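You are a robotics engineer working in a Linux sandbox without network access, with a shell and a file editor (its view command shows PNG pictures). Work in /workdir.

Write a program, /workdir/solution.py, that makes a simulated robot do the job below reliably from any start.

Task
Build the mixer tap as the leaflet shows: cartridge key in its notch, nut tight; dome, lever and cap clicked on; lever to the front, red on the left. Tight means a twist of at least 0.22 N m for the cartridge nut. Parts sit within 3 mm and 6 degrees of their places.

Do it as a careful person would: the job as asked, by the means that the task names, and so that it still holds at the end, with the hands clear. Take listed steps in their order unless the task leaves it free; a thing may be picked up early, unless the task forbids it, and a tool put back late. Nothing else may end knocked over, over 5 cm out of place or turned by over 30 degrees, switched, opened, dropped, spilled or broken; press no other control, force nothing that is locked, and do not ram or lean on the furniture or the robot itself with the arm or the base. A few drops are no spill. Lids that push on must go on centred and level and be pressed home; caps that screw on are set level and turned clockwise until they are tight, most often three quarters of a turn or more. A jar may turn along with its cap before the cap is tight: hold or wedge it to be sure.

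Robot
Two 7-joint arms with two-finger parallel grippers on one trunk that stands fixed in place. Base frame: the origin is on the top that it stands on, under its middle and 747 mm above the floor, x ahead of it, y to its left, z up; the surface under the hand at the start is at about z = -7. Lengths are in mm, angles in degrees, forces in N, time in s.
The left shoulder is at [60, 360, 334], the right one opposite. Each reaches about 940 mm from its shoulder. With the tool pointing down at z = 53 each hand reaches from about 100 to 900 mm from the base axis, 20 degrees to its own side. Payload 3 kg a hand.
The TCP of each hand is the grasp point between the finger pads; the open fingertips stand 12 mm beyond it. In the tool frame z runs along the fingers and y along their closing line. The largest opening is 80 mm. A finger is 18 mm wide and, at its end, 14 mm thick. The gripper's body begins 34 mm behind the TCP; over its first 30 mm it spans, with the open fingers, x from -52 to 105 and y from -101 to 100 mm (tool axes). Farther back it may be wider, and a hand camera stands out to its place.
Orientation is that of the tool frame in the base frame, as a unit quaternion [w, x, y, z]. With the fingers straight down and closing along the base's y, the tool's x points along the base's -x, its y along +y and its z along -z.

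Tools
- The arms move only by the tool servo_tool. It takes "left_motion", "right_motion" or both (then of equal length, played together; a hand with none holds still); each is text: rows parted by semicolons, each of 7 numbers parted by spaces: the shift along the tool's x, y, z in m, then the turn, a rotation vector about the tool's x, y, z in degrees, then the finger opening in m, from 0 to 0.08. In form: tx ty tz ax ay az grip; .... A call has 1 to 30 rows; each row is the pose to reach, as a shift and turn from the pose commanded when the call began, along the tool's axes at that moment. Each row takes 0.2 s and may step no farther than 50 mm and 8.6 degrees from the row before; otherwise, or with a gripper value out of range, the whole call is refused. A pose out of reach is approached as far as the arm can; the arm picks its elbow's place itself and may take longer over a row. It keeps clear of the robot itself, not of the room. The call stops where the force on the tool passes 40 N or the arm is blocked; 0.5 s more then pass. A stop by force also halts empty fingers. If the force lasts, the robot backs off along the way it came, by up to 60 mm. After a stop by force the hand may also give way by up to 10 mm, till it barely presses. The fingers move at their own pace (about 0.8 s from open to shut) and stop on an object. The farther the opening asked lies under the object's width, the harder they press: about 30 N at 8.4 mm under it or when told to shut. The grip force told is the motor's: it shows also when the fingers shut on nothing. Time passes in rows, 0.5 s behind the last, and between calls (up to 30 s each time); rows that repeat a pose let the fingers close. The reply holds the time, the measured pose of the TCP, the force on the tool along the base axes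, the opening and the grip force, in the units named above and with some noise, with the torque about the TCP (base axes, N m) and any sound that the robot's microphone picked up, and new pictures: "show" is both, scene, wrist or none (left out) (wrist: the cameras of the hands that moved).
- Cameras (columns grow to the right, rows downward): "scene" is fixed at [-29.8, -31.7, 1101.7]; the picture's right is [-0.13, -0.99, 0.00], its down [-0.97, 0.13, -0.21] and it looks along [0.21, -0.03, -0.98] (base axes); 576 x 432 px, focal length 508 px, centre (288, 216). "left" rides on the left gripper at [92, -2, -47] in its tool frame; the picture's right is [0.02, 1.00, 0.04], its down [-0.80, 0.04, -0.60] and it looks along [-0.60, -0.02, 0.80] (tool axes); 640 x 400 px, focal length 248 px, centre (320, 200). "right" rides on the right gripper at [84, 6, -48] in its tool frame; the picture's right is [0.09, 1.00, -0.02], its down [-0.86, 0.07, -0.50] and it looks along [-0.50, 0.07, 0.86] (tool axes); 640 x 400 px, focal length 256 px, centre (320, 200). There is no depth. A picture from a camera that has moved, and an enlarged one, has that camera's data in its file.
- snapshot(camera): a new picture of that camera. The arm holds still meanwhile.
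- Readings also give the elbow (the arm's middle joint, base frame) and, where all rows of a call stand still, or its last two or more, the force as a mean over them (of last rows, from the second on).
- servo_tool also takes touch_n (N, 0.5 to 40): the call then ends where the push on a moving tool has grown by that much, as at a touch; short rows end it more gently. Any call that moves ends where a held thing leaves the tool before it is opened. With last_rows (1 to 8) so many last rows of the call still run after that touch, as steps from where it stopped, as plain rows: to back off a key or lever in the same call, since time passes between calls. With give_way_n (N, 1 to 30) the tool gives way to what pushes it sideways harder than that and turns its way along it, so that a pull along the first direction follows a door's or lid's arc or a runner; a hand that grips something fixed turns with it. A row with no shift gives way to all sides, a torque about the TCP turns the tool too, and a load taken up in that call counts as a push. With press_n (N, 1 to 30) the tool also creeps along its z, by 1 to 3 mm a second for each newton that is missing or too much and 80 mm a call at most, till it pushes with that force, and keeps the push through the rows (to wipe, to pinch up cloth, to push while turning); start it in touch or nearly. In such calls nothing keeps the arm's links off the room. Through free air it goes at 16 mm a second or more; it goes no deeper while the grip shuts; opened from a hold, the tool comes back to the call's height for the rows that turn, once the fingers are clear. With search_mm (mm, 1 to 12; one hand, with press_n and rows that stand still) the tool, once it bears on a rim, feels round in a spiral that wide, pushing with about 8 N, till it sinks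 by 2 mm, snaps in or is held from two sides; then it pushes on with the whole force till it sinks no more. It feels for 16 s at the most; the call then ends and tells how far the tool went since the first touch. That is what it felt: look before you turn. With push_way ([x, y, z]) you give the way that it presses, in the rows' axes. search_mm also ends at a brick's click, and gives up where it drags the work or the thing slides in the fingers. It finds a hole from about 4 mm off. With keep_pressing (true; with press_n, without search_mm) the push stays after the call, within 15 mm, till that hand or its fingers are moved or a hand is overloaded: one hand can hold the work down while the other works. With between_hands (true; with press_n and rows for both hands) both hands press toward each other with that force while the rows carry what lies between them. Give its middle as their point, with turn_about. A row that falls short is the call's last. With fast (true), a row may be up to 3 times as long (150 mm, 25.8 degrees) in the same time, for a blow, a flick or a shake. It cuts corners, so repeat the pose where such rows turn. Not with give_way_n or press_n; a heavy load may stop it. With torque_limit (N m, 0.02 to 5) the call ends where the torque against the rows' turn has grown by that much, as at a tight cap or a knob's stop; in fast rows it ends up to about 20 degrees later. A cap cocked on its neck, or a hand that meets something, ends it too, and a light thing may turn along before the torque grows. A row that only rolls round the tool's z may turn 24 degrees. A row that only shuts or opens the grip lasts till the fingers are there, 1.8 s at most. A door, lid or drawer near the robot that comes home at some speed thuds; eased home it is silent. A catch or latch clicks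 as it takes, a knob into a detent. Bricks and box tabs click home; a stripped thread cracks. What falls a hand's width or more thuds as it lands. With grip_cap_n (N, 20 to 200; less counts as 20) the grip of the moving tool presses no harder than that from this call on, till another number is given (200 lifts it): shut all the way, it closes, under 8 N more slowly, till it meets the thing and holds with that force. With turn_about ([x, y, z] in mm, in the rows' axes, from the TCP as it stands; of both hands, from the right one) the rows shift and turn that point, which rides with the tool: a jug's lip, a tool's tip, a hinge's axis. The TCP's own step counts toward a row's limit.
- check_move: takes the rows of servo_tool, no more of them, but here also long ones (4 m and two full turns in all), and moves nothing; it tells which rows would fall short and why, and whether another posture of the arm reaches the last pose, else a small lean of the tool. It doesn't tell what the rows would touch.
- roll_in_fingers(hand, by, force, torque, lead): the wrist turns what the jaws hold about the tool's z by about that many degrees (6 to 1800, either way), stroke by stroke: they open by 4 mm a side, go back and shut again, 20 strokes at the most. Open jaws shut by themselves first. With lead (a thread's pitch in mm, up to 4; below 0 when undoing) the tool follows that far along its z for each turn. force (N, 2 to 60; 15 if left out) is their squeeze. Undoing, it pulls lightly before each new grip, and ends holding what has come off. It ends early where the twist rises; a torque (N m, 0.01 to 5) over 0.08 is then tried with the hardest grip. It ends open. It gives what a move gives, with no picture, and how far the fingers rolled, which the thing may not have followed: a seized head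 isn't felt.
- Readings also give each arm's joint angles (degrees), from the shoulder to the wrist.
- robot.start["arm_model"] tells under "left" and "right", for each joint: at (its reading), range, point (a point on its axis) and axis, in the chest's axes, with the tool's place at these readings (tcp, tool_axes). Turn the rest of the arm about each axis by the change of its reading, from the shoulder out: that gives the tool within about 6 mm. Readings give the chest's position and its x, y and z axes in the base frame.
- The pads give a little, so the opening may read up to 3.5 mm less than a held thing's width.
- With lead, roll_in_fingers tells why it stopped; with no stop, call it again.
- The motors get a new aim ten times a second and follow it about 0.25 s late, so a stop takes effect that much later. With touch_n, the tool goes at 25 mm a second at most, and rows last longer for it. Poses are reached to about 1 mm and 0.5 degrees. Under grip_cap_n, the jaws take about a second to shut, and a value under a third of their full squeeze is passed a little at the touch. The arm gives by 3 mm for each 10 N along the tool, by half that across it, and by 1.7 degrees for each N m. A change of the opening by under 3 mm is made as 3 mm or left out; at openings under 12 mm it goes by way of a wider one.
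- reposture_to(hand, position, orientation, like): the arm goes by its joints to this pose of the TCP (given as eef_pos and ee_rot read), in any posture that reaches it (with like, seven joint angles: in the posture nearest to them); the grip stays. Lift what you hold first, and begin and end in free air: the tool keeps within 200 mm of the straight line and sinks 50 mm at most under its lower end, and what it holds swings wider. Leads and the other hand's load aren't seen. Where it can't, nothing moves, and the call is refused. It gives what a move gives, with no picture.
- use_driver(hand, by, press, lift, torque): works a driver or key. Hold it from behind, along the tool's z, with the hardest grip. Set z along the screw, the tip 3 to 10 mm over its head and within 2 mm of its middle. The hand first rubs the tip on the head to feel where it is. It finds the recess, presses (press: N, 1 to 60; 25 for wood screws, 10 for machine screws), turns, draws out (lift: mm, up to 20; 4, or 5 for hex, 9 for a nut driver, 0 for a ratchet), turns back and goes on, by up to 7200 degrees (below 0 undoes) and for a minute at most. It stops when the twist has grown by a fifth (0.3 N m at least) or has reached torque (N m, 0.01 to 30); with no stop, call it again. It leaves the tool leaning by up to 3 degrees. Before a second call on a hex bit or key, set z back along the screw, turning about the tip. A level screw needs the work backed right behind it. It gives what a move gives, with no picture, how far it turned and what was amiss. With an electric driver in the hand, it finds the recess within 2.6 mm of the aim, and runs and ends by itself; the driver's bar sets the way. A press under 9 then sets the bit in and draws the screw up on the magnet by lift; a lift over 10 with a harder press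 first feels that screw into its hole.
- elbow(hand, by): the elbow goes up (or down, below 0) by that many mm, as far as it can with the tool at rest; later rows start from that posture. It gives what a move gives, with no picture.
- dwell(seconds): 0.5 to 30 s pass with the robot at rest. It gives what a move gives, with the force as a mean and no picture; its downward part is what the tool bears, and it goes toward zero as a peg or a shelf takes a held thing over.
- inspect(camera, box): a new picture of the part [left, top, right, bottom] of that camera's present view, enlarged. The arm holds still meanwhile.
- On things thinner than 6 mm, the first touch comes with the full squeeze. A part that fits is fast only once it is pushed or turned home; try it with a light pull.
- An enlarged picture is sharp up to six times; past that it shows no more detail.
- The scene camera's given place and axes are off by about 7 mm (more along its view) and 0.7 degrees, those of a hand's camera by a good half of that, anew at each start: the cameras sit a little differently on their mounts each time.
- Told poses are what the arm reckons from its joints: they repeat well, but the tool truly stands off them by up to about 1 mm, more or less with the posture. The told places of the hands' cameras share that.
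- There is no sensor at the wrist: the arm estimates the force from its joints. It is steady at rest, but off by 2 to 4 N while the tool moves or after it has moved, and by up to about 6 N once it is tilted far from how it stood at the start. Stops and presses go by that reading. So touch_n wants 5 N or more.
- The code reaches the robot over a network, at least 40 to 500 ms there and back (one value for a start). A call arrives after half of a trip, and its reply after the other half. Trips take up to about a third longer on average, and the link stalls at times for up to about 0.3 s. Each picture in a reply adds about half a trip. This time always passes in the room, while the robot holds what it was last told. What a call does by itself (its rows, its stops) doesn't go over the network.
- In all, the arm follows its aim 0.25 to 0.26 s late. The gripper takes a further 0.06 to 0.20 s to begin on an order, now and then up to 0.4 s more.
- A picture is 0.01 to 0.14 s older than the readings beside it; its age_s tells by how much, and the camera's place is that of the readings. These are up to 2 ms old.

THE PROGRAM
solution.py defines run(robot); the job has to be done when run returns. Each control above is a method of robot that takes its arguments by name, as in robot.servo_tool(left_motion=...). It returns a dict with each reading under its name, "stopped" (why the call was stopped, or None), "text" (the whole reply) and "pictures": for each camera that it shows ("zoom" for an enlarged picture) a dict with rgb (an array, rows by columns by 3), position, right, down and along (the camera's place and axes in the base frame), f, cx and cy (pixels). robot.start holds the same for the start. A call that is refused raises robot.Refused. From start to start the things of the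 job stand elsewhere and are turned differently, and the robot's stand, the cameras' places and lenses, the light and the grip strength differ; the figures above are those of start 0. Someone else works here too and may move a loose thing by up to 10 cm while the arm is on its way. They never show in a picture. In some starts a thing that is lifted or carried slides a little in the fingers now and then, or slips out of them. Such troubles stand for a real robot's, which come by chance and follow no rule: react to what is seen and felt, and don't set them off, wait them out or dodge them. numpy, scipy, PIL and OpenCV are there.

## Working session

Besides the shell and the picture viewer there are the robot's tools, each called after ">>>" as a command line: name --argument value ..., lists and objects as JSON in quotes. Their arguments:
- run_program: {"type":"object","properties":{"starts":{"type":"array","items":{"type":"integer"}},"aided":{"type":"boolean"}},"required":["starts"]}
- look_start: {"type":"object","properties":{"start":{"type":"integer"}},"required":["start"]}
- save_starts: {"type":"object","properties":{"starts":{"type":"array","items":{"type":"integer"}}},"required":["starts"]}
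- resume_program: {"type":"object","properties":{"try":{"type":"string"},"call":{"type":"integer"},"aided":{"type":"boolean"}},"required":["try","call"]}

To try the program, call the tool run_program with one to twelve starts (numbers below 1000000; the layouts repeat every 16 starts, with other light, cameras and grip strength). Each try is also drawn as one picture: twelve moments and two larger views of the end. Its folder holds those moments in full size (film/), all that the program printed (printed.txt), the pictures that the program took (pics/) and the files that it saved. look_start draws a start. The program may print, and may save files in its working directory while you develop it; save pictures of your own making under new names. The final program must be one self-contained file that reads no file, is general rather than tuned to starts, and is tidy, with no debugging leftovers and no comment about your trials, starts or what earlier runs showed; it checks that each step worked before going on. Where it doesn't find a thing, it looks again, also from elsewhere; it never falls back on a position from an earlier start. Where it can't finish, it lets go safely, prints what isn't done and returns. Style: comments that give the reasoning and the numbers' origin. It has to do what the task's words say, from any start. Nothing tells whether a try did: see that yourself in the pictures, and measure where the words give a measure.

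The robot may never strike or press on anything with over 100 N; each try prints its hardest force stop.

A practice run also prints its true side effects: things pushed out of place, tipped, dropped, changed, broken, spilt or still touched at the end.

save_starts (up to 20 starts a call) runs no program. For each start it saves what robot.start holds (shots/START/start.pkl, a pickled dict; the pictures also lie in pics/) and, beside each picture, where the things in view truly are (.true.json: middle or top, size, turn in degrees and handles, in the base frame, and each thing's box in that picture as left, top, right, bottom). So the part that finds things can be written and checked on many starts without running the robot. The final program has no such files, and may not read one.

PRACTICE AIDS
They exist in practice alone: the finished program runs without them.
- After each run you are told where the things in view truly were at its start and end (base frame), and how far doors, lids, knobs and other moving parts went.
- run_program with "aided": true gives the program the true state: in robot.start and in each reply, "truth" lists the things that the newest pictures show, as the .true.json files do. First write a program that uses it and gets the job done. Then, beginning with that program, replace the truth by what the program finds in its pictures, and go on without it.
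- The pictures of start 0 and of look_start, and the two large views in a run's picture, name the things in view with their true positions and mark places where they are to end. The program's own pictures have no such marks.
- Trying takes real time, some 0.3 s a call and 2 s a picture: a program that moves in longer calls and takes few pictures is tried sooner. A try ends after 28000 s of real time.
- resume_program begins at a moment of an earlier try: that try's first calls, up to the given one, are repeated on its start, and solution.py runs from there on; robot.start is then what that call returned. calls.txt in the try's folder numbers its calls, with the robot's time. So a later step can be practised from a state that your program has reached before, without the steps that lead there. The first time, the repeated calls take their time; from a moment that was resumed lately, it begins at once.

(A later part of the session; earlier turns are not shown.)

```bash
cd /workdir && cat src/2_shapes.py; cat dev/x1.py; cat dev/build.py
```

```text
# --------------------------------------------------------------------------------------------
# The parts' shapes
# --------------------------------------------------------------------------------------------

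def around(radius, z, count=16, start=0.0, end=360.0):
    """Points on a level arc."""
    angles = np.radians(start + (np.arange(count) + 0.5) * (end - start) / count)
    return np.c_[radius * np.cos(angles), radius * np.sin(angles), np.full(count, float(z))]


def between(a, b, count=8):
    return np.linspace(np.array(a, float), np.array(b, float), count)


def mirrored(*lines):
    """Lines together with their images across the plane y = 0."""
    return [(np.multiply(a, (1, s, 1)), np.multiply(b, (1, s, 1)))
            for a, b in lines for s in (1, -1)]


@dataclass
class Shape:
    """What shows of a part. Its origin is the middle of its main top face, z is its axis and x
    points to its one-sided feature (notch, tube, key, handle, red half).

    The sizes were triangulated from close pictures. All parts of a kit share one scale, which
    is measured on the tap's body.
    """
    height: float                                  # from its foot up to the origin
    circles: list                                  # edges: (radius, z), the two plainest first
    solids: list                                   # (inner radius, outer radius, bottom, top)
    colours: list                                  # (name, points), the same all round
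    lines: list = field(default_factory=list)      # straight edges: (end, end)
    rods: list = field(default_factory=list)       # cylinders seen in outline: (end, end, radius)
    marks: list = field(default_factory=list)      # (name, points) that tell where x points
    limb: list = field(default_factory=list)       # balls (middle, radius) round what sticks out


SHAPES = {
    'base': Shape(
        height=31.0,
        circles=[],
        solids=[(0, 21.0, 0.0, 65.0)],
        colours=[('white', around(36.0, 0.0))],
        lines=mirrored(((49.2, 5, -1), (49.2, 65, -1)), ((-49.2, 5, -1), (-49.2, 65, -1)),
                       ((-40, 73.8, -1), (40, 73.8, -1))),
        marks=[('white', np.r_[between((-38, 64, 0), (38, 64, 0)), between((-38, -64, 0), (38, -64, 0))])]),
    'body': Shape(
        height=96.3,
        circles=[(20.7, -1.0), (17.7, -1.1), (20.0, 0.0), (18.8, 0.0)],
        solids=[(17.7, 20.7, -60.0, -0.5)],
        colours=[('reddish', around(12.0, 0.0)), ('reddish', around(19.3, 0.0)),
                 ('white', around(36.0, -65.0))],
        lines=mirrored(((17.4, 3.5, -1.5), (17.4, 3.5, -11.0)),
                       ((18.3, 3.5, 0.0), (19.9, 3.5, 0.0))),
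        rods=[((0, 0, -3), (0, 0, -55), 20.7)]),
    'ring': Shape(
        height=6.2,
        circles=[(25.7, 0.0), (21.15, -1.1), (25.7, -6.2), (21.15, -5.1)],
        solids=[(21.15, 25.7, -6.2, 0.0)],
        colours=[('white', around(23.7, 0.0)), ('lit', around(8.0, 0.0)),
                 ('ground', around(32.0, -6.0))]),
    'spout': Shape(
        height=35.5,
        circles=[(25.65, 0.0), (21.2, -1.2), (22.05, 0.0), (21.15, -34.3)],
        solids=[(21.15, 25.65, -35.5, 0.0)],
        colours=[('other', around(23.8, 0.0)), ('ground', around(32.0, 0.0)),
                 ('ground', around(15.0, 0.0))],
        rods=[((38, 0, -16.9), (92, 0, 5.8), 8.8)],
        marks=[('grey', between((40, 0, -14), (72, 0, -1))), ('grey', between((78, 0, 2), (110, 0, 10))),
               ('ground', np.r_[between((45, 15, -14), (110, 15, 8)),
                                between((45, -15, -14), (110, -15, 8))])],
        limb=[((35, 0, -18), 11), ((50, 0, -12), 11), ((65, 0, -6), 11), ((80, 0, 1), 11),
              ((95, 0, 7), 11), ((110, 0, 6), 12), ((121, 0, -2), 12), ((122, 0, -12), 12)]),
    'cartridge': Shape(
        height=33.8,
        circles=[(17.3, 0.0), (11.4, 12.8), (17.45, -21.3), (17.45, -26.7), (17.2, -33.3)],
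        solids=[(0, 17.3, -33.8, 0.0), (0, 11.4, 0.0, 12.8), (0, 6.0, 12.8, 30.0)],
        colours=[('blue', around(14.6, 0.0)), ('white', around(9.0, 12.8))],
        lines=mirrored(((15.9, 2.6, 0), (20.3, 2.6, 0)), ((20.7, 0.2, 0), (20.7, 2.2, 0)),
                       ((15.5, 0.2, 0), (15.5, 2.2, 0))),
        rods=[((0, 0, -2), (0, 0, -31), 17.3)],
        marks=[('warm', around(1.3, 0.0, 6) + (18.1, 0, 0))]),
    'nut': Shape(
        height=17.7,
        circles=[(23.3, 0.0), (12.15, -1.2), (12.95, 0.0), (12.15, -3.0), (23.3, -17.7)],
        solids=[(12.15, 23.3, -3.0, 0.0), (21.0, 23.3, -17.7, -2.0)],
        colours=[('reddish', around(15.0, 0.0)), ('reddish', around(21.0, 0.0)),
                 ('ground', around(31.0, -17.0))]),
    'stop': Shape(
        height=7.8,
        circles=[(16.3, 0.0), (11.8, -0.9), (12.6, 0.0), (16.3, -7.8), (11.8, -6.8)],
        solids=[(11.8, 16.3, -7.8, 0.0)],
        colours=[('red', around(14.3, 0.0))]),
    'dome': Shape(
        height=27.3,
        circles=[(17.1, 0.0), (17.1, -10.0), (26.6, -27.3)],
        solids=[(17.1, 21.5, -10.0, 0.0), (21.0, 25.0, -10.0, -4.0), (23.6, 26.6, -27.3, -8.0)],
        colours=[('grey', around(19.5, 0.0)), ('ground', around(34.0, -27.0))],
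        rods=[((0, 0, -11), (0, 0, -26), 26.6)]),
    'lever': Shape(
        height=27.1,
        circles=[(19.2, 0.0), (9.2, -0.8), (10.2, 0.0), (22.7, -4.0)],
        solids=[(9.2, 19.2, -8.0, 0.0), (9.2, 22.7, -27.1, -4.0)],
        colours=[('grey', around(14.5, 0.0)), ('ground', around(31.0, -27.0, 12, 50, 310))],
        lines=mirrored(((28, 11.35, -3.1), (82, 8.5, 3.5)), ((87.9, 0.5, 3.5), (87.9, 5, 3.5))),
        marks=[('grey', between((30, 4, -2), (82, 4, 4))),
               ('grey', between((30, -4, -2), (82, -4, 4)))],
        limb=[((32, 0, -4), 12), ((48, 0, -2), 11.5), ((64, 0, 0), 11), ((79, 0, 1), 10.5)]),
    'cap': Shape(
        height=13.0,
        circles=[(7.6, 0.0), (8.6, -0.3), (8.8, -12.2)],
        solids=[(0, 8.8, -13.0, 0.0)],
        colours=[('other', around(4.5, 0.0)), ('ground', around(15.0, -13.0))],
        lines=mirrored(((0, 0.4, 0), (0, 6.8, 0))),
        rods=[((0, 0, -1.5), (0, 0, -11.5), 8.8)],
        marks=[('reddish', around(4.5, 0.0, 12, -85, 85)), ('bluish', around(4.5, 0.0, 12, 95, 265))]),
}

# A finger pad's plainest edges in the tool frame, with y counted from its gripping face: its
# two seams with the light finger, its upper rear edge, and the outline of its rounded tip.
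PAD_EDGES = [((8.75, 9.42, -4.0), (8.75, 9.42, 8.5)), ((-7.5, 8.03, -5.5), (7.5, 8.03, -5.5)),
             ((-8.75, 0.8, -5.13), (-8.75, 7.4, -5.13)), ((7.7, 1.5, 10.96), (7.7, 8.6, 10.96))]
TIP = 12.0  # the fingertips beyond the TCP


def run(robot):
    job=undump(robot,'036_start112',4)
    for a in job.arms: job.park(a)
    st=STEPS[4];fingers=finger_points(55);L,R=job.arms;pos=(88,-243)
    th=Thing(job.model('nut'),shift(*pos,job.table+job.model('nut').height));job.loose=[t for t in job.loose if t.kind!='nut'];T=job.terrain()
    log('MAP mounts',L.mount[:3,3],R.mount[:3,3])
    def chart(arm,tilts,yaws):
        arm.opening=55;log('MAP',arm.side,R.joints,yaws)
        for tilt in tilts:
            tilted=DOWN@turn(y=tilt);h=job.scale*st.tips-apply(tilted,fingers)[:,2].min();line=''
            for yaw in yaws:
                p=th.pose@shift(z=h)@turn(z=yaw+180*(tilt>0))@tilted
                route=arm.arc(arm.aim,raised(p,100));rows=[*route[:-1:len(route)//24+1],route[-1],raised(p,60),p]
                t=robot.check_move(**{arm.side+'_motion':rows_text(arm.aim,rows,55)})['text']
                c='+' if 'fall short' not in t else 'a' if 'other arm' in t else 'b' if 'body' in t else 'j' if 'joint' in t else 'o'
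                bad=[int(x) for x in re.search(r'row ([\d, ]+)',t).group(1).split(',')] if c!='+' else []
                line+=''.join(c if len(rows)-k in bad else '+' for k in (2,1,0))+' '
            log('MAP %4d |%s| floor %.0f'%(tilt,line,apply(p,arm.hand)[:,2].min()-job.table))
    yaws=(227,242,257,272,287)
    chart(R,(-30,-20,30,40,50,60),yaws)
    for like in (None,[-70,-35,0,136,0,75,0],[-105,-35,34,136,19,75,-18]):
        if like: R.take_posture(R.aim,like)
        chart(L,(-30,-25,-20,-10,0,30,40,50,60),yaws)
        if like: cv2.imwrite('sc%d.png'%-like[0],robot.snapshot(camera='scene')['pictures']['scene']['rgb'][...,::-1])
import glob,sys
src=''.join(open(f).read() for f in sorted(glob.glob('/workdir/src/*.py'))).rstrip()+'\n'
open('/workdir/dev/sol.py','w').write(src)
extra=''.join('\n\n'+open(f'/workdir/dev/{n}.py').read() for n in sys.argv[1:])
open('/workdir/solution.py','w').write(src+extra)
```

```bash
cd /workdir && cat src/3_vision.py; cat dev/rec.py dev/guard.py dev/st.py dev/sub.py dev/sum.sh dev/l.sh
```

```text
# --------------------------------------------------------------------------------------------
# Pictures, and matching shapes to them
# --------------------------------------------------------------------------------------------

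SEEN = 0.5  # the share of a shape's edges that has to be found; chance gives 0.2 to 0.4


def ramp(value, low, high):
    return np.clip((value - low) / (high - low), 0.0, 1.0)


def sample(image, pixels):
    """An image's values between its pixels; zero outside of it."""
    flat = pixels.reshape(-1, 2).astype(np.float32)
    table = np.resize(flat, (-(-len(flat) // 512), 512, 2))  # remap wants short rows
    values = cv2.remap(image, table, None, cv2.INTER_LINEAR).reshape(table.size // 2, -1)
    return values[:len(flat)].reshape(*pixels.shape[:-1], values.shape[1])


def slopes_of(image):
    return [cv2.Sobel(image, -1, *order, scale=1 / 8) for order in ((1, 0), (0, 1))]


def chroma(rgb):
    """Red and blue against green, as logarithms: shade and exposure hardly change them."""
    return np.log((rgb[..., ::2] + 8.0) / (rgb[..., 1:2] + 8.0))


class View:
    """A picture from a hand's camera, with the poses of the camera and of the fingers."""

    def __init__(self, rgb, focal, centre, camera, tool, opening, palette):
        self.image = cv2.GaussianBlur(rgb.astype(np.float32), (0, 0), 0.9)
        self.size = np.array(rgb.shape[1::-1])
        self.focal, self.centre = focal, np.array(centre) - 0.5
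        self.camera, self.eye = camera, camera[:3, 3]
        self.tool, self.opening, self.palette = tool, opening, palette
        self.slopes = slopes_of(self.image)
        self.kept = {}

    def grain(self, blur):
        if blur not in self.kept:
            self.kept[blur] = grain(*self.slopes, blur)
        return self.kept[blur]

    def painted(self, name):
        """How well each pixel has that colour, from 0 to 1."""
        if name not in self.kept:
            self.kept[name] = (255 * self.palette.rate(name, self.image)).astype(np.uint8)
        return self.kept[name] / np.float32(255)

    def moved(self, motion):
        """Takes the view into another frame."""
        self.camera, self.tool = motion @ self.camera, motion @ self.tool
        self.eye = self.camera[:3, 3]
        return self

    def project(self, points):
        local = (points - self.eye) @ self.camera[:3, :3]
        return self.centre + self.focal * local[..., :2] / np.maximum(local[..., 2:], 1.0)

    def pixel_size(self, point):
        return max((point - self.eye) @ self.camera[:3, 2], 1.0) / self.focal

    def on_level(self, points, z):
        """Where the lines of sight through these points meet a level plane."""
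        rays = points - self.eye
        return self.eye + rays * (z - self.eye[2]) / rays[..., 2:]

    def trace(self, points, tangents):
        """The pixels of points on edges, and the normals of the edges there."""
        pixels = self.project(points)
        along = unit(self.project(points + 0.01 * tangents) - pixels)
        return pixels, along[..., ::-1] * (1, -1)

    def covers(self, points):
        pixels = self.project(points)
        return np.all((pixels > 3) & (pixels < self.size - 4), axis=-1)

    def shows(self, points):
        """Which points lie in the picture and not behind a finger."""
        inside = self.covers(points)
        local, eye = apply(inverse(self.tool), points), apply(inverse(self.tool), self.eye)
        for x in (-9.5, -5.0, 0.0, 5.0, 9.5):
            part = (x - eye[0]) / (local[..., :1] - eye[0] + 1e-9)
            crossing = eye + part * (local - eye)
            y, z = abs(crossing[..., 1]) - self.opening / 2, crossing[..., 2]
            slant = np.clip(-0.65 * (z + 6), 0, 12)  # above the pad the finger bends outward
            finger = np.where(z > -6.3, (y > -1) & (y < 15), (y > 6.5) & (y < 17 + slant))
            inside &= ~(finger & (z < TIP + 1) & (part[..., 0] > 0) & (part[..., 0] < 1.01))
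        return inside

    def clear(self):
        """The pixels that look past the fingers."""
        pixels = np.mgrid[1.5:self.size[0]:4, 1.5:self.size[1]:4].T
        rays = np.dstack([(pixels - self.centre) / self.focal, np.ones(pixels.shape[:2])])
        return cv2.resize(self.shows(apply(self.camera, 500 * rays)).astype(np.float32), self.size)

    def colour(self, name, points):
        """How well the colours at these points fit a name, from 0 to 1."""
        return self.palette.rate(name, sample(self.image, self.project(points)))


class Palette:
    """Names for colours under one camera's cast."""

    def __init__(self, view):
        """Takes white from the fingers' light sides, and the top's green from the bulk of it."""
        sides = np.array([(9, side * (view.opening / 2 + 12), z)
                          for side in (1, -1) for z in range(-4, 8)])
        white = sample(view.image, view.project(apply(view.tool, sides)))
        self.white = np.median(chroma(white), axis=0)
        top = np.mgrid[150:450:10, -400:400:10, 0:1].reshape(3, -1).T
        top = sample(view.image, view.project(top[view.shows(top)]))
        self.green = np.median(chroma(top), axis=0) - self.white
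        self.brightness = np.median(top[:, 1])

    def rate(self, name, rgb):
        """How well colours fit a name, from 0 to 1."""
        tint = chroma(rgb) - self.white
        red, blue = np.moveaxis(tint, -1, 0)
        # The top's green deepens in shadows. No part is green, save where chrome mirrors it.
        depth = np.clip(tint @ self.green / (self.green @ self.green), 0.9, 2.0)
        off = np.linalg.norm(tint - depth[..., None] * self.green, axis=-1) / depth
        other = ramp(off / np.linalg.norm(self.green), 0.3, 0.6)
        light = rgb[..., 1] / self.brightness
        warm = ramp(red - blue, 0.12, 0.3) * ramp(red + blue, 0.3, 0.1)  # brass, copper, wood
        return {
            'green': lambda: 1 - other,
            'other': lambda: other,
            'warm': lambda: warm,
            'ground': lambda: np.maximum(1 - other, warm),
            'lit': lambda: np.maximum(1 - other, warm) * ramp(light, 0.5, 0.8),
            'grey': lambda: other * ramp(np.hypot(red, blue), 0.32, 0.2),
            'white': lambda: other * ramp(np.hypot(red, blue), 0.22, 0.12) * ramp(light, 0.55, 0.85),
            'red': lambda: ramp(red, 0.08, 0.3) * ramp(red + blue, 0.03, 0.2),
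            'blue': lambda: ramp(blue, 0.03, 0.15) * ramp(red, 0.1, -0.05),
            # Glare leaves little of a colour, but it still tells the redder from the bluer.
            'reddish': lambda: 0.5 + 0.5 * np.tanh((red - blue) / 0.1),
            'bluish': lambda: 0.5 - 0.5 * np.tanh((red - blue) / 0.1),
        }[name]()


def grain(slope_x, slope_y, blur, floor=2.5):
    """The direction of the edges at each pixel as (cos, sin) of twice its angle, so that light
    to dark and dark to light count alike. Slopes under the floor are taken for noise."""
    xx, yy, xy = (np.einsum('ijk,ijk->ij', a, b) for a, b in
                  ((slope_x, slope_x), (slope_y, slope_y), (slope_x, slope_y)))
    power = xx + yy
    # Dividing by the strongest slope nearby keeps strong edges as narrow as weak ones.
    norm = cv2.dilate(power, np.ones((5, 5), np.uint8)) + np.float32(3 * floor ** 2)
    field_ = np.dstack([(xx - yy) / norm, 2 * xy / norm])
    return cv2.GaussianBlur(field_, (0, 0), blur) * np.float32(np.hypot(1.0, blur / 0.8))


def doubled(normals):
    x, y = normals[..., 0], normals[..., 1]
    return np.stack([x * x - y * y, 2 * x * y], axis=-1)


def along_lines(lines, spacing):
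    """Points and tangents along straight edges."""
    points, tangents = [np.zeros((0, 3))], [np.zeros((0, 3))]
    for a, b in lines:
        count = int(np.clip(np.linalg.norm(np.subtract(b, a)) / spacing, 4, 24))
        points.append(between(a, b, count))
        tangents.append(np.tile(unit(np.subtract(b, a)), (count, 1)))
    return np.vstack(points), np.vstack(tangents)


class Model:
    """A shape at the kit's scale. `screens` are what may hide it."""

    def __init__(self, kind, scale, screens=(), round_only=False):
        self.kind, self.shape, self.scale = kind, SHAPES[kind], scale
        self.screens, self.round_only = screens, round_only
        self.height = scale * self.shape.height
        self.radius = scale * max(solid[1] for solid in self.shape.solids)
        self.reach = max([self.radius] + [scale * (ball[0] + r) for ball, r in self.shape.limb])

    def world(self, pose, points):
        return apply(pose, self.scale * np.asarray(points, float))

    def hides(self, pose, eye, points):
        local, eye = (apply(inverse(pose), p) / self.scale for p in (points, eye))
        steps = np.r_[0:12:1.0, 12:70:2.0]
        way = local[:, None] + unit(eye - local)[:, None] * steps[:, None]
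        radius, z = np.hypot(way[..., 0], way[..., 1]), way[..., 2]
        hidden = np.zeros(len(points), bool)
        for inner, outer, bottom, top in self.shape.solids:
            hidden |= np.any((radius > inner + 0.4 * (inner > 0)) & (radius < outer - 0.2)
                             & (z > bottom + 0.1) & (z < top - 0.5), axis=1)
        return hidden

    def visible(self, view, pose, points):
        seen = view.shows(points) & ~self.hides(pose, view.eye, points)
        for screen in self.screens:
            seen &= ~screen.hides(view.eye, points)
        return seen

    def straight_edges(self, view, pose):
        """Points and tangents, in the shape's frame, of its lines and of its rods' outlines."""
        eye = apply(inverse(pose), view.eye) / self.scale
        lines = [] if self.round_only else list(self.shape.lines)
        for a, b, radius in self.shape.rods:
            if not (self.round_only and a[0]):
                aside = radius * unit(np.cross(np.subtract(b, a), eye - a))
                lines += [(a + aside, b + aside), (a - aside, b - aside)]
        return along_lines(lines, 1.5)

    def edges(self, view, pose):
        """Points and tangents of the edges that this view shows."""
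        points, tangents = ([part] for part in self.straight_edges(view, pose))
        for radius, z in self.shape.circles:
            points.append(around(radius, z, 60))
            tangents.append(around(1.0, 0.0, 60, 90, 450))
        points = self.world(pose, np.vstack(points))
        seen = self.visible(view, pose, points)
        return points[seen], np.vstack(tangents)[seen] @ pose[:3, :3].T

    def colour_fit(self, view, pose, patches):
        """How well the patches that show have their colours; None if none shows."""
        rates = []
        for name, points in patches:
            points = self.world(pose, points)
            seen = self.visible(view, pose, points)
            if seen.any():
                rates.append(view.colour(name, points[seen]).mean())
        return float(np.prod(0.2 + 0.8 * np.array(rates))) if rates else None


class Pads:
    """The two finger pads as a model, with the tool frame for its own."""

    @staticmethod
    def edges(view, pose):
        out = np.array([0, view.opening / 2, 0])
        points, tangents = along_lines(mirrored(*[(a + out, b + out) for a, b in PAD_EDGES]), 0.6)
        points = apply(pose, points)
        seen = view.covers(points)
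        return points[seen], tangents[seen] @ pose[:3, :3].T


def nearest_edges(view, pixels, normals, reach):
    """For each pixel, the offset along its normal to the likeliest edge, and if there is one."""
    offsets = np.linspace(-reach - 1, reach + 1, 2 * int(np.ceil(2 * reach)) + 5)
    way = pixels[:, None] + offsets[:, None] * normals[:, None]
    slope_x, slope_y = (sample(slope, way) for slope in view.slopes)
    nx, ny = normals[:, None, :1], normals[:, None, 1:]
    across = np.linalg.norm(slope_x * nx + slope_y * ny, axis=-1)
    along = np.linalg.norm(slope_x * ny - slope_y * nx, axis=-1)[:, 1:-1]
    before, here, after = across[:, :-2], across[:, 1:-1], across[:, 2:]
    peaks = (here > before) & (here >= after) & (here > 2.5) & (here > 2 * along)
    merit = peaks * np.sqrt(np.minimum(here, 16)) * np.exp(-(offsets[1:-1] / reach) ** 2)
    best = np.arange(len(pixels)), merit.argmax(axis=1)
    bend = np.minimum(before[best] - 2 * here[best] + after[best], -1e-6)
    finer = np.clip(0.5 * (before[best] - after[best]) / bend, -1, 1) * (offsets[1] - offsets[0])
    return offsets[1:-1][best[1]] + finer, peaks[best] * ramp(here[best], 2.0, 6.0)


def refine(views, model, pose, slack, reaches=(1.4, 0.9, 0.5, 0.35, 0.35), anchor=None,
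           axes=np.eye(3)):
    """Moves a model's edges onto the pictures' edges by robust least squares.

    `slack` is how far the pose may be off the anchor, along and about the given axes.
    Returns the pose and the share of the model's edges that were found in place.
    """
    anchor = pose if anchor is None else anchor
    hold = 1 / np.maximum(slack, 1e-3) ** 2
    share = 0.0
    for reach in reaches:
        off = np.r_[(pose - anchor)[:3, 3] @ axes, rotation_vector(pose @ inverse(anchor)) @ axes]
        matrix, vector = np.diag(hold), -hold * off
        found, count = 0.0, 0
        for view in views:
            points, tangents = model.edges(view, pose)
            if not len(points):
                continue
            size = view.pixel_size(pose[:3, 3])
            pixels, normals = view.trace(points, tangents)
            offsets, trust = nearest_edges(view, pixels, normals, max(reach / size, 1.5))
            motions = [axis + 0 * points for axis in axes.T]
            motions += [np.radians(np.cross(axis, points - pose[:3, 3])) for axis in axes.T]
            slopes = np.stack([np.sum((view.project(points + 0.01 * m) - pixels) * normals, 1)
                               for m in motions], axis=1) * 100
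            # Neighbouring points err alike, so each counts as if it were good to 0.4 mm only.
            weights = trust / (1 + (offsets / max(0.4 * reach / size, 0.7)) ** 2) * (size / 0.4) ** 2
            matrix += slopes.T @ (slopes * weights[:, None])
            vector += slopes.T @ (offsets * weights)
            found += np.sum(trust * (abs(offsets) < max(0.25 / size, 0.8)))
            count += len(points)
        step = axes @ np.linalg.solve(matrix, vector).reshape(2, 3).T
        pose = placed(turn(*step[:, 1]) @ pose, pose[:3, 3] + step[:, 0])
        share = found / max(count, 40)
    return pose, share


def agreement(view, points, tangents, shifts, tolerance):
    """For each shift of some edges, the share of them that runs along edges of the picture."""
    if not len(points):
        return np.zeros(len(shifts))
    blur = np.clip(tolerance / view.pixel_size(points[0]), 0.7, 11)
    seen = sample(view.grain(1.4 ** round(np.log(blur) / np.log(1.4))),
                  view.project(points + shifts[:, None]))
    agree = np.einsum('ijk,jk->ij', seen, doubled(view.trace(points, tangents)[1]))
    return np.minimum(agree, 1.0).sum(axis=1) / max(len(points), 20)


def match(views, model, guesses, span, slack, step=0.8, keep=4, axes=np.eye(3)):
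    """The best fit of a model near any of the guessed poses; `span` is how far to look along
    the axes. Returns what `refine` returns."""
    grids = [np.arange(-(s // step), s // step + 1) * step for s in span]
    shifts = np.stack(np.meshgrid(*grids), -1).reshape(-1, 3) @ axes.T
    scores = np.array([sum(agreement(view, *(part[::2] for part in model.edges(view, guess)),
                                     shifts, step / 2) for view in views) for guess in guesses])
    fits = []
    for _ in range(keep):
        i, j = np.unravel_index(scores.argmax(), scores.shape)
        start = placed(guesses[i], guesses[i][:3, 3] + shifts[j])
        fits.append(refine(views, model, start, slack, anchor=guesses[i], axes=axes))
        scores[i, np.linalg.norm(shifts - shifts[j], axis=1) < 2.5] = -np.inf
    return max(fits, key=lambda fit: fit[1])


def turned(pose, span=180):
    """A pose turned about its own z in small steps, up to that far either way."""
    return [pose @ turn(z=yaw) for yaw in range(-span, span + 1, 2)]


def best_turn(views, model, guesses):
    """The guess at which a part's one-sided feature fits best, and how well, from 0 to 1."""
    def merit(pose):
        rates = []
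        for view in views:
            colour = model.colour_fit(view, pose, model.shape.marks)
            points, tangents = model.straight_edges(view, pose)
            points = model.world(pose, points)
            seen = model.visible(view, pose, points)
            edges = agreement(view, points[seen], tangents[seen] @ pose[:3, :3].T,
                              np.zeros((1, 3)), 0.02 * model.reach)[0]
            if colour is not None or seen.any():
                rates.append(edges if colour is None else (colour + edges) / 2)
        return np.mean(rates) if rates else 0.0
    return max(((pose, merit(pose)) for pose in guesses), key=lambda fit: fit[1])


import pickle,os,sys
np.set_printoptions(suppress=True,precision=2,linewidth=200)
def log(*a):
    with open('log.txt','a') as f: print(*a,file=f)
def P(p): return '[%.1f %.1f %.1f|y%.1f l%.1f]'%(*p[:3,3],heading(p[:3,0]) if p[2,2]>0 else wrap(hand_yaw(p)),min(lean(p),180-lean(p)))
_n=[0];_view_of=Arm.view_of
def view_of(self,picture,rgb=None,factor=1):
    v=_view_of(self,picture,rgb,factor);_n[0]+=1;v.n=_n[0];os.makedirs('v',exist_ok=True)
    raw=np.clip(picture['rgb'] if rgb is None else rgb,0,255).astype(np.uint8)
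    who=sys._getframe(2).f_code.co_name
    pickle.dump((dict(rgb=raw,focal=v.focal,centre=v.centre+.5,camera=v.camera,tool=v.tool,opening=v.opening),self.palette and vars(self.palette)),open(f'v/{v.n:03d}_{self.side}_{who}.pkl','wb'))
    log('   view',v.n,who);return v
Arm.view_of=view_of
class Spy:
    def __init__(s,r): s.r=r;s.start=r.start;s.Refused=r.Refused;s.n=0
    def __getattr__(s,name):
        def call(**k):
            s.n+=1;r=getattr(s.r,name)(**k)
            if name not in('inspect','snapshot'):
                side=k.get('hand') or ('left' if 'left_motion' in k else 'right');rows=k.get(side+'_motion','').count(';')+1
                extra=' | '.join(l for l in r['text'].split('\n') if l and 'joints allow' not in l and not l.startswith(('left_','right_','chest','time')))
                st=''
                if side+'_eef_pos' in r: st='%s w%.1f F%s T%s q%s'%(r[side+'_eef_pos'],r[side+'_gripper_width'],np.round(r[side+'_wrist_force']).astype(int).tolist(),np.round(r[side+'_wrist_torque'],2).tolist(),np.round(r[side+'_joint angles']).astype(int).tolist())
                log(' #%d'%s.n,name.replace('servo_tool','s'),side[0],rows,{a:b for a,b in k.items() if 'motion' not in a} or '',st.replace(', ',','),extra[:400])
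            return r
        return call

def dump(job,name):
    T=lambda t:t and (t.kind,t.pose)
    st={k:vars(job)[k] for k in('table','scale','ground','fast','stale')}
    arms=[{k:(vars(v) if k=='palette' else v) for k,v in vars(a).items() if k not in('robot','reply')} for a in job.arms]
    pickle.dump((st,arms,[job.rims.get(a) for a in job.arms],[T(t) for t in job.loose],[T(t) for t in job.fitted],T(job.body),T(job.base),job.arms[0].robot.n),open(f'state_{name}.pkl','wb'))
    log('STATE',name,'call',job.arms[0].robot.n)
def undump(robot,run,name):
    import glob
    st,arms,rims,loose,fitted,body,base,n=pickle.load(open(glob.glob(f'/workdir/runs/{run}*/state_{name}.pkl')[0],'rb'))
    job=Job.__new__(Job);vars(job).update(st,arms=[],mistaken=[],lookouts=itertools.cycle(LOOKOUTS[1:]+LOOKOUTS[:1]),held=None,refused=[],unlucky=[],chosen=None,to_do=STEPS[len(fitted):])
    if robot: robot=Spy(robot);robot.n=n;job.troubles=(Trouble,robot.Refused);r=robot.dwell(seconds=.5)
    for d in arms:
        a=Arm.__new__(Arm);vars(a).update(d);a.robot=robot;a.load=[];a.hand=hand_points(a.mount);a.clicked=False;a.palette=Palette.__new__(Palette);vars(a.palette).update(d['palette']);job.arms.append(a)
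        if robot:
            a.read(r)
            if apart(a.aim,a.pose)>2.5: a.forget_aim()
    T=lambda t:Thing(job.model(t[0]),t[1])
    job.rims=dict(zip(job.arms,rims));job.loose=[T(t) for t in loose];job.fitted=[T(t) for t in fitted];job.body=T(body);job.base=T(base);return job
def wrapm(cls,name):
    old=getattr(cls,name)
    def deco(f): setattr(cls,name,lambda self,*a,**k:f(lambda:old(self,*a,**k),self,*a,**k))
    return deco
_match=match;_sh=[]
def match(*a,**k):
    r=_match(*a,**k);_sh.append(round(r[1],2));_sh[:-6]=[];_fit[0]=r[0];return r
_fit=[None]
@wrapm(Bench,'survey')
def _(f,s,v,w):
    f()
    for t in s.loose: log('  FIND',t.kind,P(t.pose))
@wrapm(Arm,'servo')
def _(f,s,*a,**k): r=f();log('      err',(s.pose-s.aim)[:3,3],rotation_vector(s.pose@inverse(s.aim)));return r
@wrapm(Bench,'measure_tap')
def _(f,s,a): f();log('TAP %.3f'%s.scale,s.rims[a].ravel(),P(s.body.pose),'back %.1f'%heading(s.base.pose[:3,0]),_sh[-1])
@wrapm(Bench,'locate')
def _(f,s,v,t): _sh.clear();p=t.pose;r=f();log('LOCATE',t.kind,'v%d'%v.n,P(p),'->',P(t.pose),max(_sh),r or 'LOST');return r
@wrapm(Bench,'easiest')
def _(f,s,w,what):
    n=len(s.refused)
    try: return f()
    finally:
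        if len(s.refused)>n: log('REFUSED',what,len(s.refused)-n)
@wrapm(Job,'approach')
def _(f,s,st,th): p=f();log('PLAN',p.arm.side,round(p.cost),P(p.thing.pose@p.grip),'rel',P(p.grip),'ASIDE' if p.goal is None else '');return p
@wrapm(Job,'check_hold')
def _(f,s,p):
    g=p.grip
    try: return f()
    finally: d=inverse(p.arm.pose)@_fit[0]@g;log('HOLD',p.step.kind,'v%d'%_n[0],d[:3,3].round(1),rotation_vector(d).round(1),_sh[-1],'w',p.arm.width)
def H(s): p=s.held;return 'H %.1f'%(((p.arm.pose@inverse(p.grip))[2,3]-s.body.pose[2,3])/s.scale)
@wrapm(Job,'lower')
def _(f,s,h,*a): r=f();p=s.held;log('LOWER',p.step.kind,r,(p.arm.pose-s.over_seat(h))[:3,3].round(1),H(s),'CLICK' if p.arm.clicked else '');return r
@wrapm(Job,'jiggle')
def _(f,s,size): p=s.held;log('JIGGLE',p.step.kind,size,H(s),(p.arm.pose-s.over_seat(0))[:2,3]);f()
@wrapm(Job,'gauge')
def _(f,s,st):
    _sh.clear();r=f();p=s.pending.pose;t=s.seated(st);log('GAUGE',t.kind,'v%d'%_n[0],r and '%s l%.1f y%.1f'%((p-t.pose)[:3,3].round(1),lean(p),wrap(heading(p[:3,0])-heading(t.pose[:3,0]))),*_sh);return r
for _name in ('press','screw'):
    @wrapm(Job,_name)
    def _(f,s,a,_name=_name): r=f();log(_name.upper(),r);return r
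@wrapm(Job,'set_down')
def _(f,s): t=f();log('SETDOWN',t.kind,P(t.pose));return t
@wrapm(Job,'fit')
def _(f,s,step):
    k=9-len(s.to_do)
    if not os.path.exists(f'state_{k}.pkl'): dump(s,k)
    f()
@wrapm(Job,'make_room')
def _(f,s):
    if not os.path.exists('state_r.pkl'): dump(s,'r')
    f()
@wrapm(Job,'free_hands')
def _(f,s): log('TROUBLE',str(sys.exc_info()[1])[:200]);f()
_Job_init=Job.__init__
Job.__init__=lambda s,robot:_Job_init(s,Spy(robot))

_print=print
def print(*a,**k):
    if 'file' in k or not str(a[0]).startswith('Trying'): _print(*a,**k)
@wrapm(Job,'centre_spout')
def _(f,s): f();log('CENTRED',s.chosen.arm.side,round(s.chosen.cost))
_run=run
def run(robot):
    import traceback
    try: _run(robot)
    except Exception as e:
        open('crash.txt','w').write(traceback.format_exc());print('CRASH',repr(e)[:200],traceback.extract_tb(e.__traceback__)[-1].lineno)
import sys;sys.path.insert(0,'/workdir/dev')
from show import *
def state(run,name):
    st,arms,rims,loose,fitted,body,base,n=pickle.load(open(glob.glob(f'/workdir/runs/{run}*/state_{name}.pkl')[0],'rb'))
    job=Job.__new__(Job);vars(job).update(st,arms=[],mistaken=[],held=None,refused=[],to_do=STEPS[len(fitted):])
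    for d in arms:
        a=Arm.__new__(Arm);vars(a).update(d);a.load=[];a.hand=hand_points(a.mount);a.palette=Palette.__new__(Palette);vars(a.palette).update(d['palette']);job.arms.append(a)
    T=lambda t:Thing(job.model(t[0]),t[1])
    job.rims=dict(zip(job.arms,rims));job.loose=[T(t) for t in loose];job.fitted=[T(t) for t in fitted];job.body=T(body);job.base=T(base);return job
def sub(p,a,b):
    import glob
    p=glob.glob('/workdir/src/'+p+'*')[0] if not p.startswith('dev/') else '/workdir/'+p
    s=open(p).read();assert s.count(a)==1,(p,a[:80],s.count(a));open(p,'w').write(s.replace(a,b))
#!/bin/bash
for f in /workdir/runs/$1_start*/log.txt; do echo "== $(basename $(dirname $f))"; grep -v "^ \|^LOWER\|^STATE\|^TAP" $f | grep -B${B:-1} "^TROUBLE" | grep -v "^--" | cut -c1-${W:-125} | head -n ${N:-12}; done
#!/bin/bash
# usage: l.sh RUN [grep -v pattern]
cat /workdir/runs/$1*/log.txt | grep -v "^      err" | grep -v -E "${2:-XXXX}" | sed -E "s/; the commanded pose now.*got//; s/ .(left|right) hand.: the force on the tool changed by as much as was asked/ TOUCH/" | cut -c1-${W:-210}
```

```bash
cd /workdir && grep -v "^      err" runs/036_start113*/log.txt | grep -n "roll_in\|elbow\|reposture" | cut -c1-330 | head -30; echo; for r in runs/03[46]_start*; do echo -n "$(basename $r): "; grep "roll_in" $r/log.txt | sed -E 's/.* roll_in_fingers (.).* q\[(.*)\] .*/\1 \2/' | cut -c1-34 | cut -d']' -f1 | tr '\n' ';' | cut -c1-200; echo; done
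```

```text
393: #330 elbow r 1 {'hand': 'right', 'by': 300} [332.8,-162.4,408.1] w13.7 F[2,-2,0] T[0.04,0.18,0.13] q[163,25,-143,126,23,109,13] right hand out of reach, approached as far as the arm can: row 1 | stops so far: 1, the hardest at 59 N
440: #374 roll_in_fingers r 1 {'hand': 'right', 'by': 600, 'force': 30, 'lead': 1.5, 'torque': 0.4} [350.9,-121.2,99.3] w43.7 F[0,-2,4] T[0.31,0.14,0.17] q[153,-5,-117,160,-13,18,96] stops so far: 2, the hardest at 84 N | stopped: the force on the tool passed its limit at 84 N (the readings are from after the stop); the commande
441: #375 roll_in_fingers r 1 {'hand': 'right', 'by': 600, 'force': 30, 'lead': 1.5, 'torque': 0.4} [351.1,-120.6,108.2] w65.9 F[-1,-1,1] T[0.02,0.11,0.16] q[128,-13,-96,159,-31,24,-13] stops so far: 2, the hardest at 84 N | fingers rolled: 600.0 | strokes: 5
442: #376 roll_in_fingers r 1 {'hand': 'right', 'by': 600, 'force': 30, 'lead': 1.5, 'torque': 0.4} [354.6,-123.1,108.8] w20.7 F[2,0,-1] T[0.14,-0.16,0.29] q[134,-2,-96,160,-3,20,69] stops so far: 3, the hardest at 96 N | stopped: the force on the tool passed its limit at 96 N (the readings are from after the stop); the commande
443: #377 roll_in_fingers r 1 {'hand': 'right', 'by': 600, 'force': 30, 'lead': 1.5, 'torque': 0.4} [353.5,-124.2,108.4] w20.7 F[-3,-2,2] T[0.2,0.01,0.39] q[133,-1,-95,160,-2,20,94] stops so far: 4, the hardest at 112 N | stopped: the force on the tool passed its limit at 112 N (the readings are from after the stop); the command
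444: #378 roll_in_fingers r 1 {'hand': 'right', 'by': 600, 'force': 30, 'lead': 1.5, 'torque': 0.4} [353.4,-124.1,108.5] w20.7 F[-5,-4,6] T[0.04,-0.22,0.18] q[133,-2,-96,160,-4,21,95] stops so far: 5, the hardest at 112 N | stopped: the force on the tool passed its limit at 66 N (the readings are from after the stop); the comman
445: #379 roll_in_fingers r 1 {'hand': 'right', 'by': 600, 'force': 30, 'lead': 1.5, 'torque': 0.4} [353.2,-124.1,108.6] w20.7 F[-3,-1,5] T[-0.03,0.07,0.12] q[133,-1,-95,160,-3,20,94] stops so far: 6, the hardest at 112 N | stopped: the force on the tool passed its limit at 62 N (the readings are from after the stop); the comman
457: #389 roll_in_fingers r 1 {'hand': 'right', 'by': 600, 'force': 30, 'lead': 1.5, 'torque': 0.4} [350.6,-121.1,95.5] w66.7 F[0,-1,0] T[0.18,0.07,0.16] q[127,-39,-100,154,-69,41,-51] stops so far: 6, the hardest at 112 N | fingers rolled: 233.0 | strokes: 4 | stopped: the twist at the wrist rose to the torque asked for
458: #390 roll_in_fingers r 1 {'hand': 'right', 'by': 600, 'force': 30, 'lead': 1.5, 'torque': 0.4} [350.5,-121.0,95.2] w66.7 F[-1,-1,0] T[0.13,-0.14,0.3] q[127,-38,-100,154,-68,41,-51] stops so far: 6, the hardest at 112 N | fingers rolled: 1.0 | strokes: 2 | stopped: the twist at the wrist rose to the torque asked for
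464: #395 elbow r 1 {'hand': 'right', 'by': 300} [350.9,-120.6,150.4] w80.0 F[-2,-1,1] T[0.19,-0.1,0.15] q[82,-11,-46,160,-16,29,-86] right hand out of reach, approached as far as the arm can: row 1 | stops so far: 6, the hardest at 112 N
528: #447 elbow r 1 {'hand': 'right', 'by': 300} [349.9,-121.3,158.7] w49.5 F[0,-2,0] T[0.27,-0.08,0.18] q[88,-15,-53,160,-23,32,-132] right hand out of reach, approached as far as the arm can: row 1 | stops so far: 7, the hardest at 112 N
609: #512 elbow l 1 {'hand': 'left', 'by': 300} [349.8,-122.6,168.7] w15.2 F[-1,0,0] T[0.15,0.12,0.09] q[17,21,43,124,-22,42,-94] left hand out of reach, approached as far as the arm can: row 1 | stops so far: 8, the hardest at 112 N
643: #539 reposture_to l 1 {'hand': 'left', 'position': [200.0, 735.0, 400.0], 'orientation': [5.015859645267624e-17, -0.573576436351046, 0.8191520442889919, 3.5121427342182706e-17], 'like': [-29, -35, -34, 136, -19, 75, 18]} [200.1,734.6,400.2] w80.0 F[-1,1,1] T[0.02,0.04,0.1] q[-30,-35,-33,136,-19,74,18] stops so far: 8, the h

034_start0: l 16,44,53,116,-51,46,-158;l 33,34,35,118,-32,38,-58;l 33,34,35,118,-32,38,-58;

034_start10: l 16,-3,33,165,7,17,-168;l 22,-3,27,165,6,18,-48;l 27,-2,22,165,5,18,-132;l 27,-2,21,165,4,18,-131;

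034_start11: l 39,4,10,158,-1,18,-18;l 29,4,20,158,-4,18,-45;l 28,4,21,158,-5,17,-58;

034_start12: l 15,11,34,151,-16,21,-81;l 4,13,44,150,-23,22,-108;l -3,16,50,149,-29,24,-140;l 17,11,32,151,-16,21,-41;l 14,11,35,150,-18,21,-57;

034_start15: l 30,-3,28,167,5,17,-180;l 26,-3,33,167,6,17,-19;l 26,-3,32,167,6,17,-20;

034_start2: 
034_start8: 
034_start9: l 19,10,31,151,-15,21,-60;l 5,12,43,151,-25,21,-115;l 4,12,43,151,-25,22,-114;l 4,13,44,150,-26,22,-118;

036_start103: r 46,14,8,142,-4,25,88;r 29,15,23,142,-15,25,-4;r 31,15,21,142,-13,24,9;

036_start11: 
036_start112: 
036_start113: r 153,-5,-117,160,-13,18,96;r 128,-13,-96,159,-31,24,-13;r 134,-2,-96,160,-3,20,69;r 133,-1,-95,160,-2,20,94;r 133,-2,-96,160,-4,21,95;r 133,-1,-95,160,-3,20,94;r 127,-39,-100,154,-69,41,-51;r 127,-38

036_start13: r 60,20,0,132,-2,28,5;r 67,21,-6,132,3,27,44;r 69,21,-8,132,5,27,57;

036_start14: r 33,14,16,141,-9,26,61;r 15,17,33,140,-20,28,-51;r 31,15,18,141,-9,26,34;r 31,15,18,141,-9,26,34;

036_start2: l 4,26,48,136,-40,32,-182;l 26,20,28,138,-21,27,-42;l 26,20,28,138,-21,27,-43;

036_start8: l 34,17,20,141,-14,24,-115;l 19,20,34,140,-24,26,-101;l 18,20,35,139,-26,26,-107;
```

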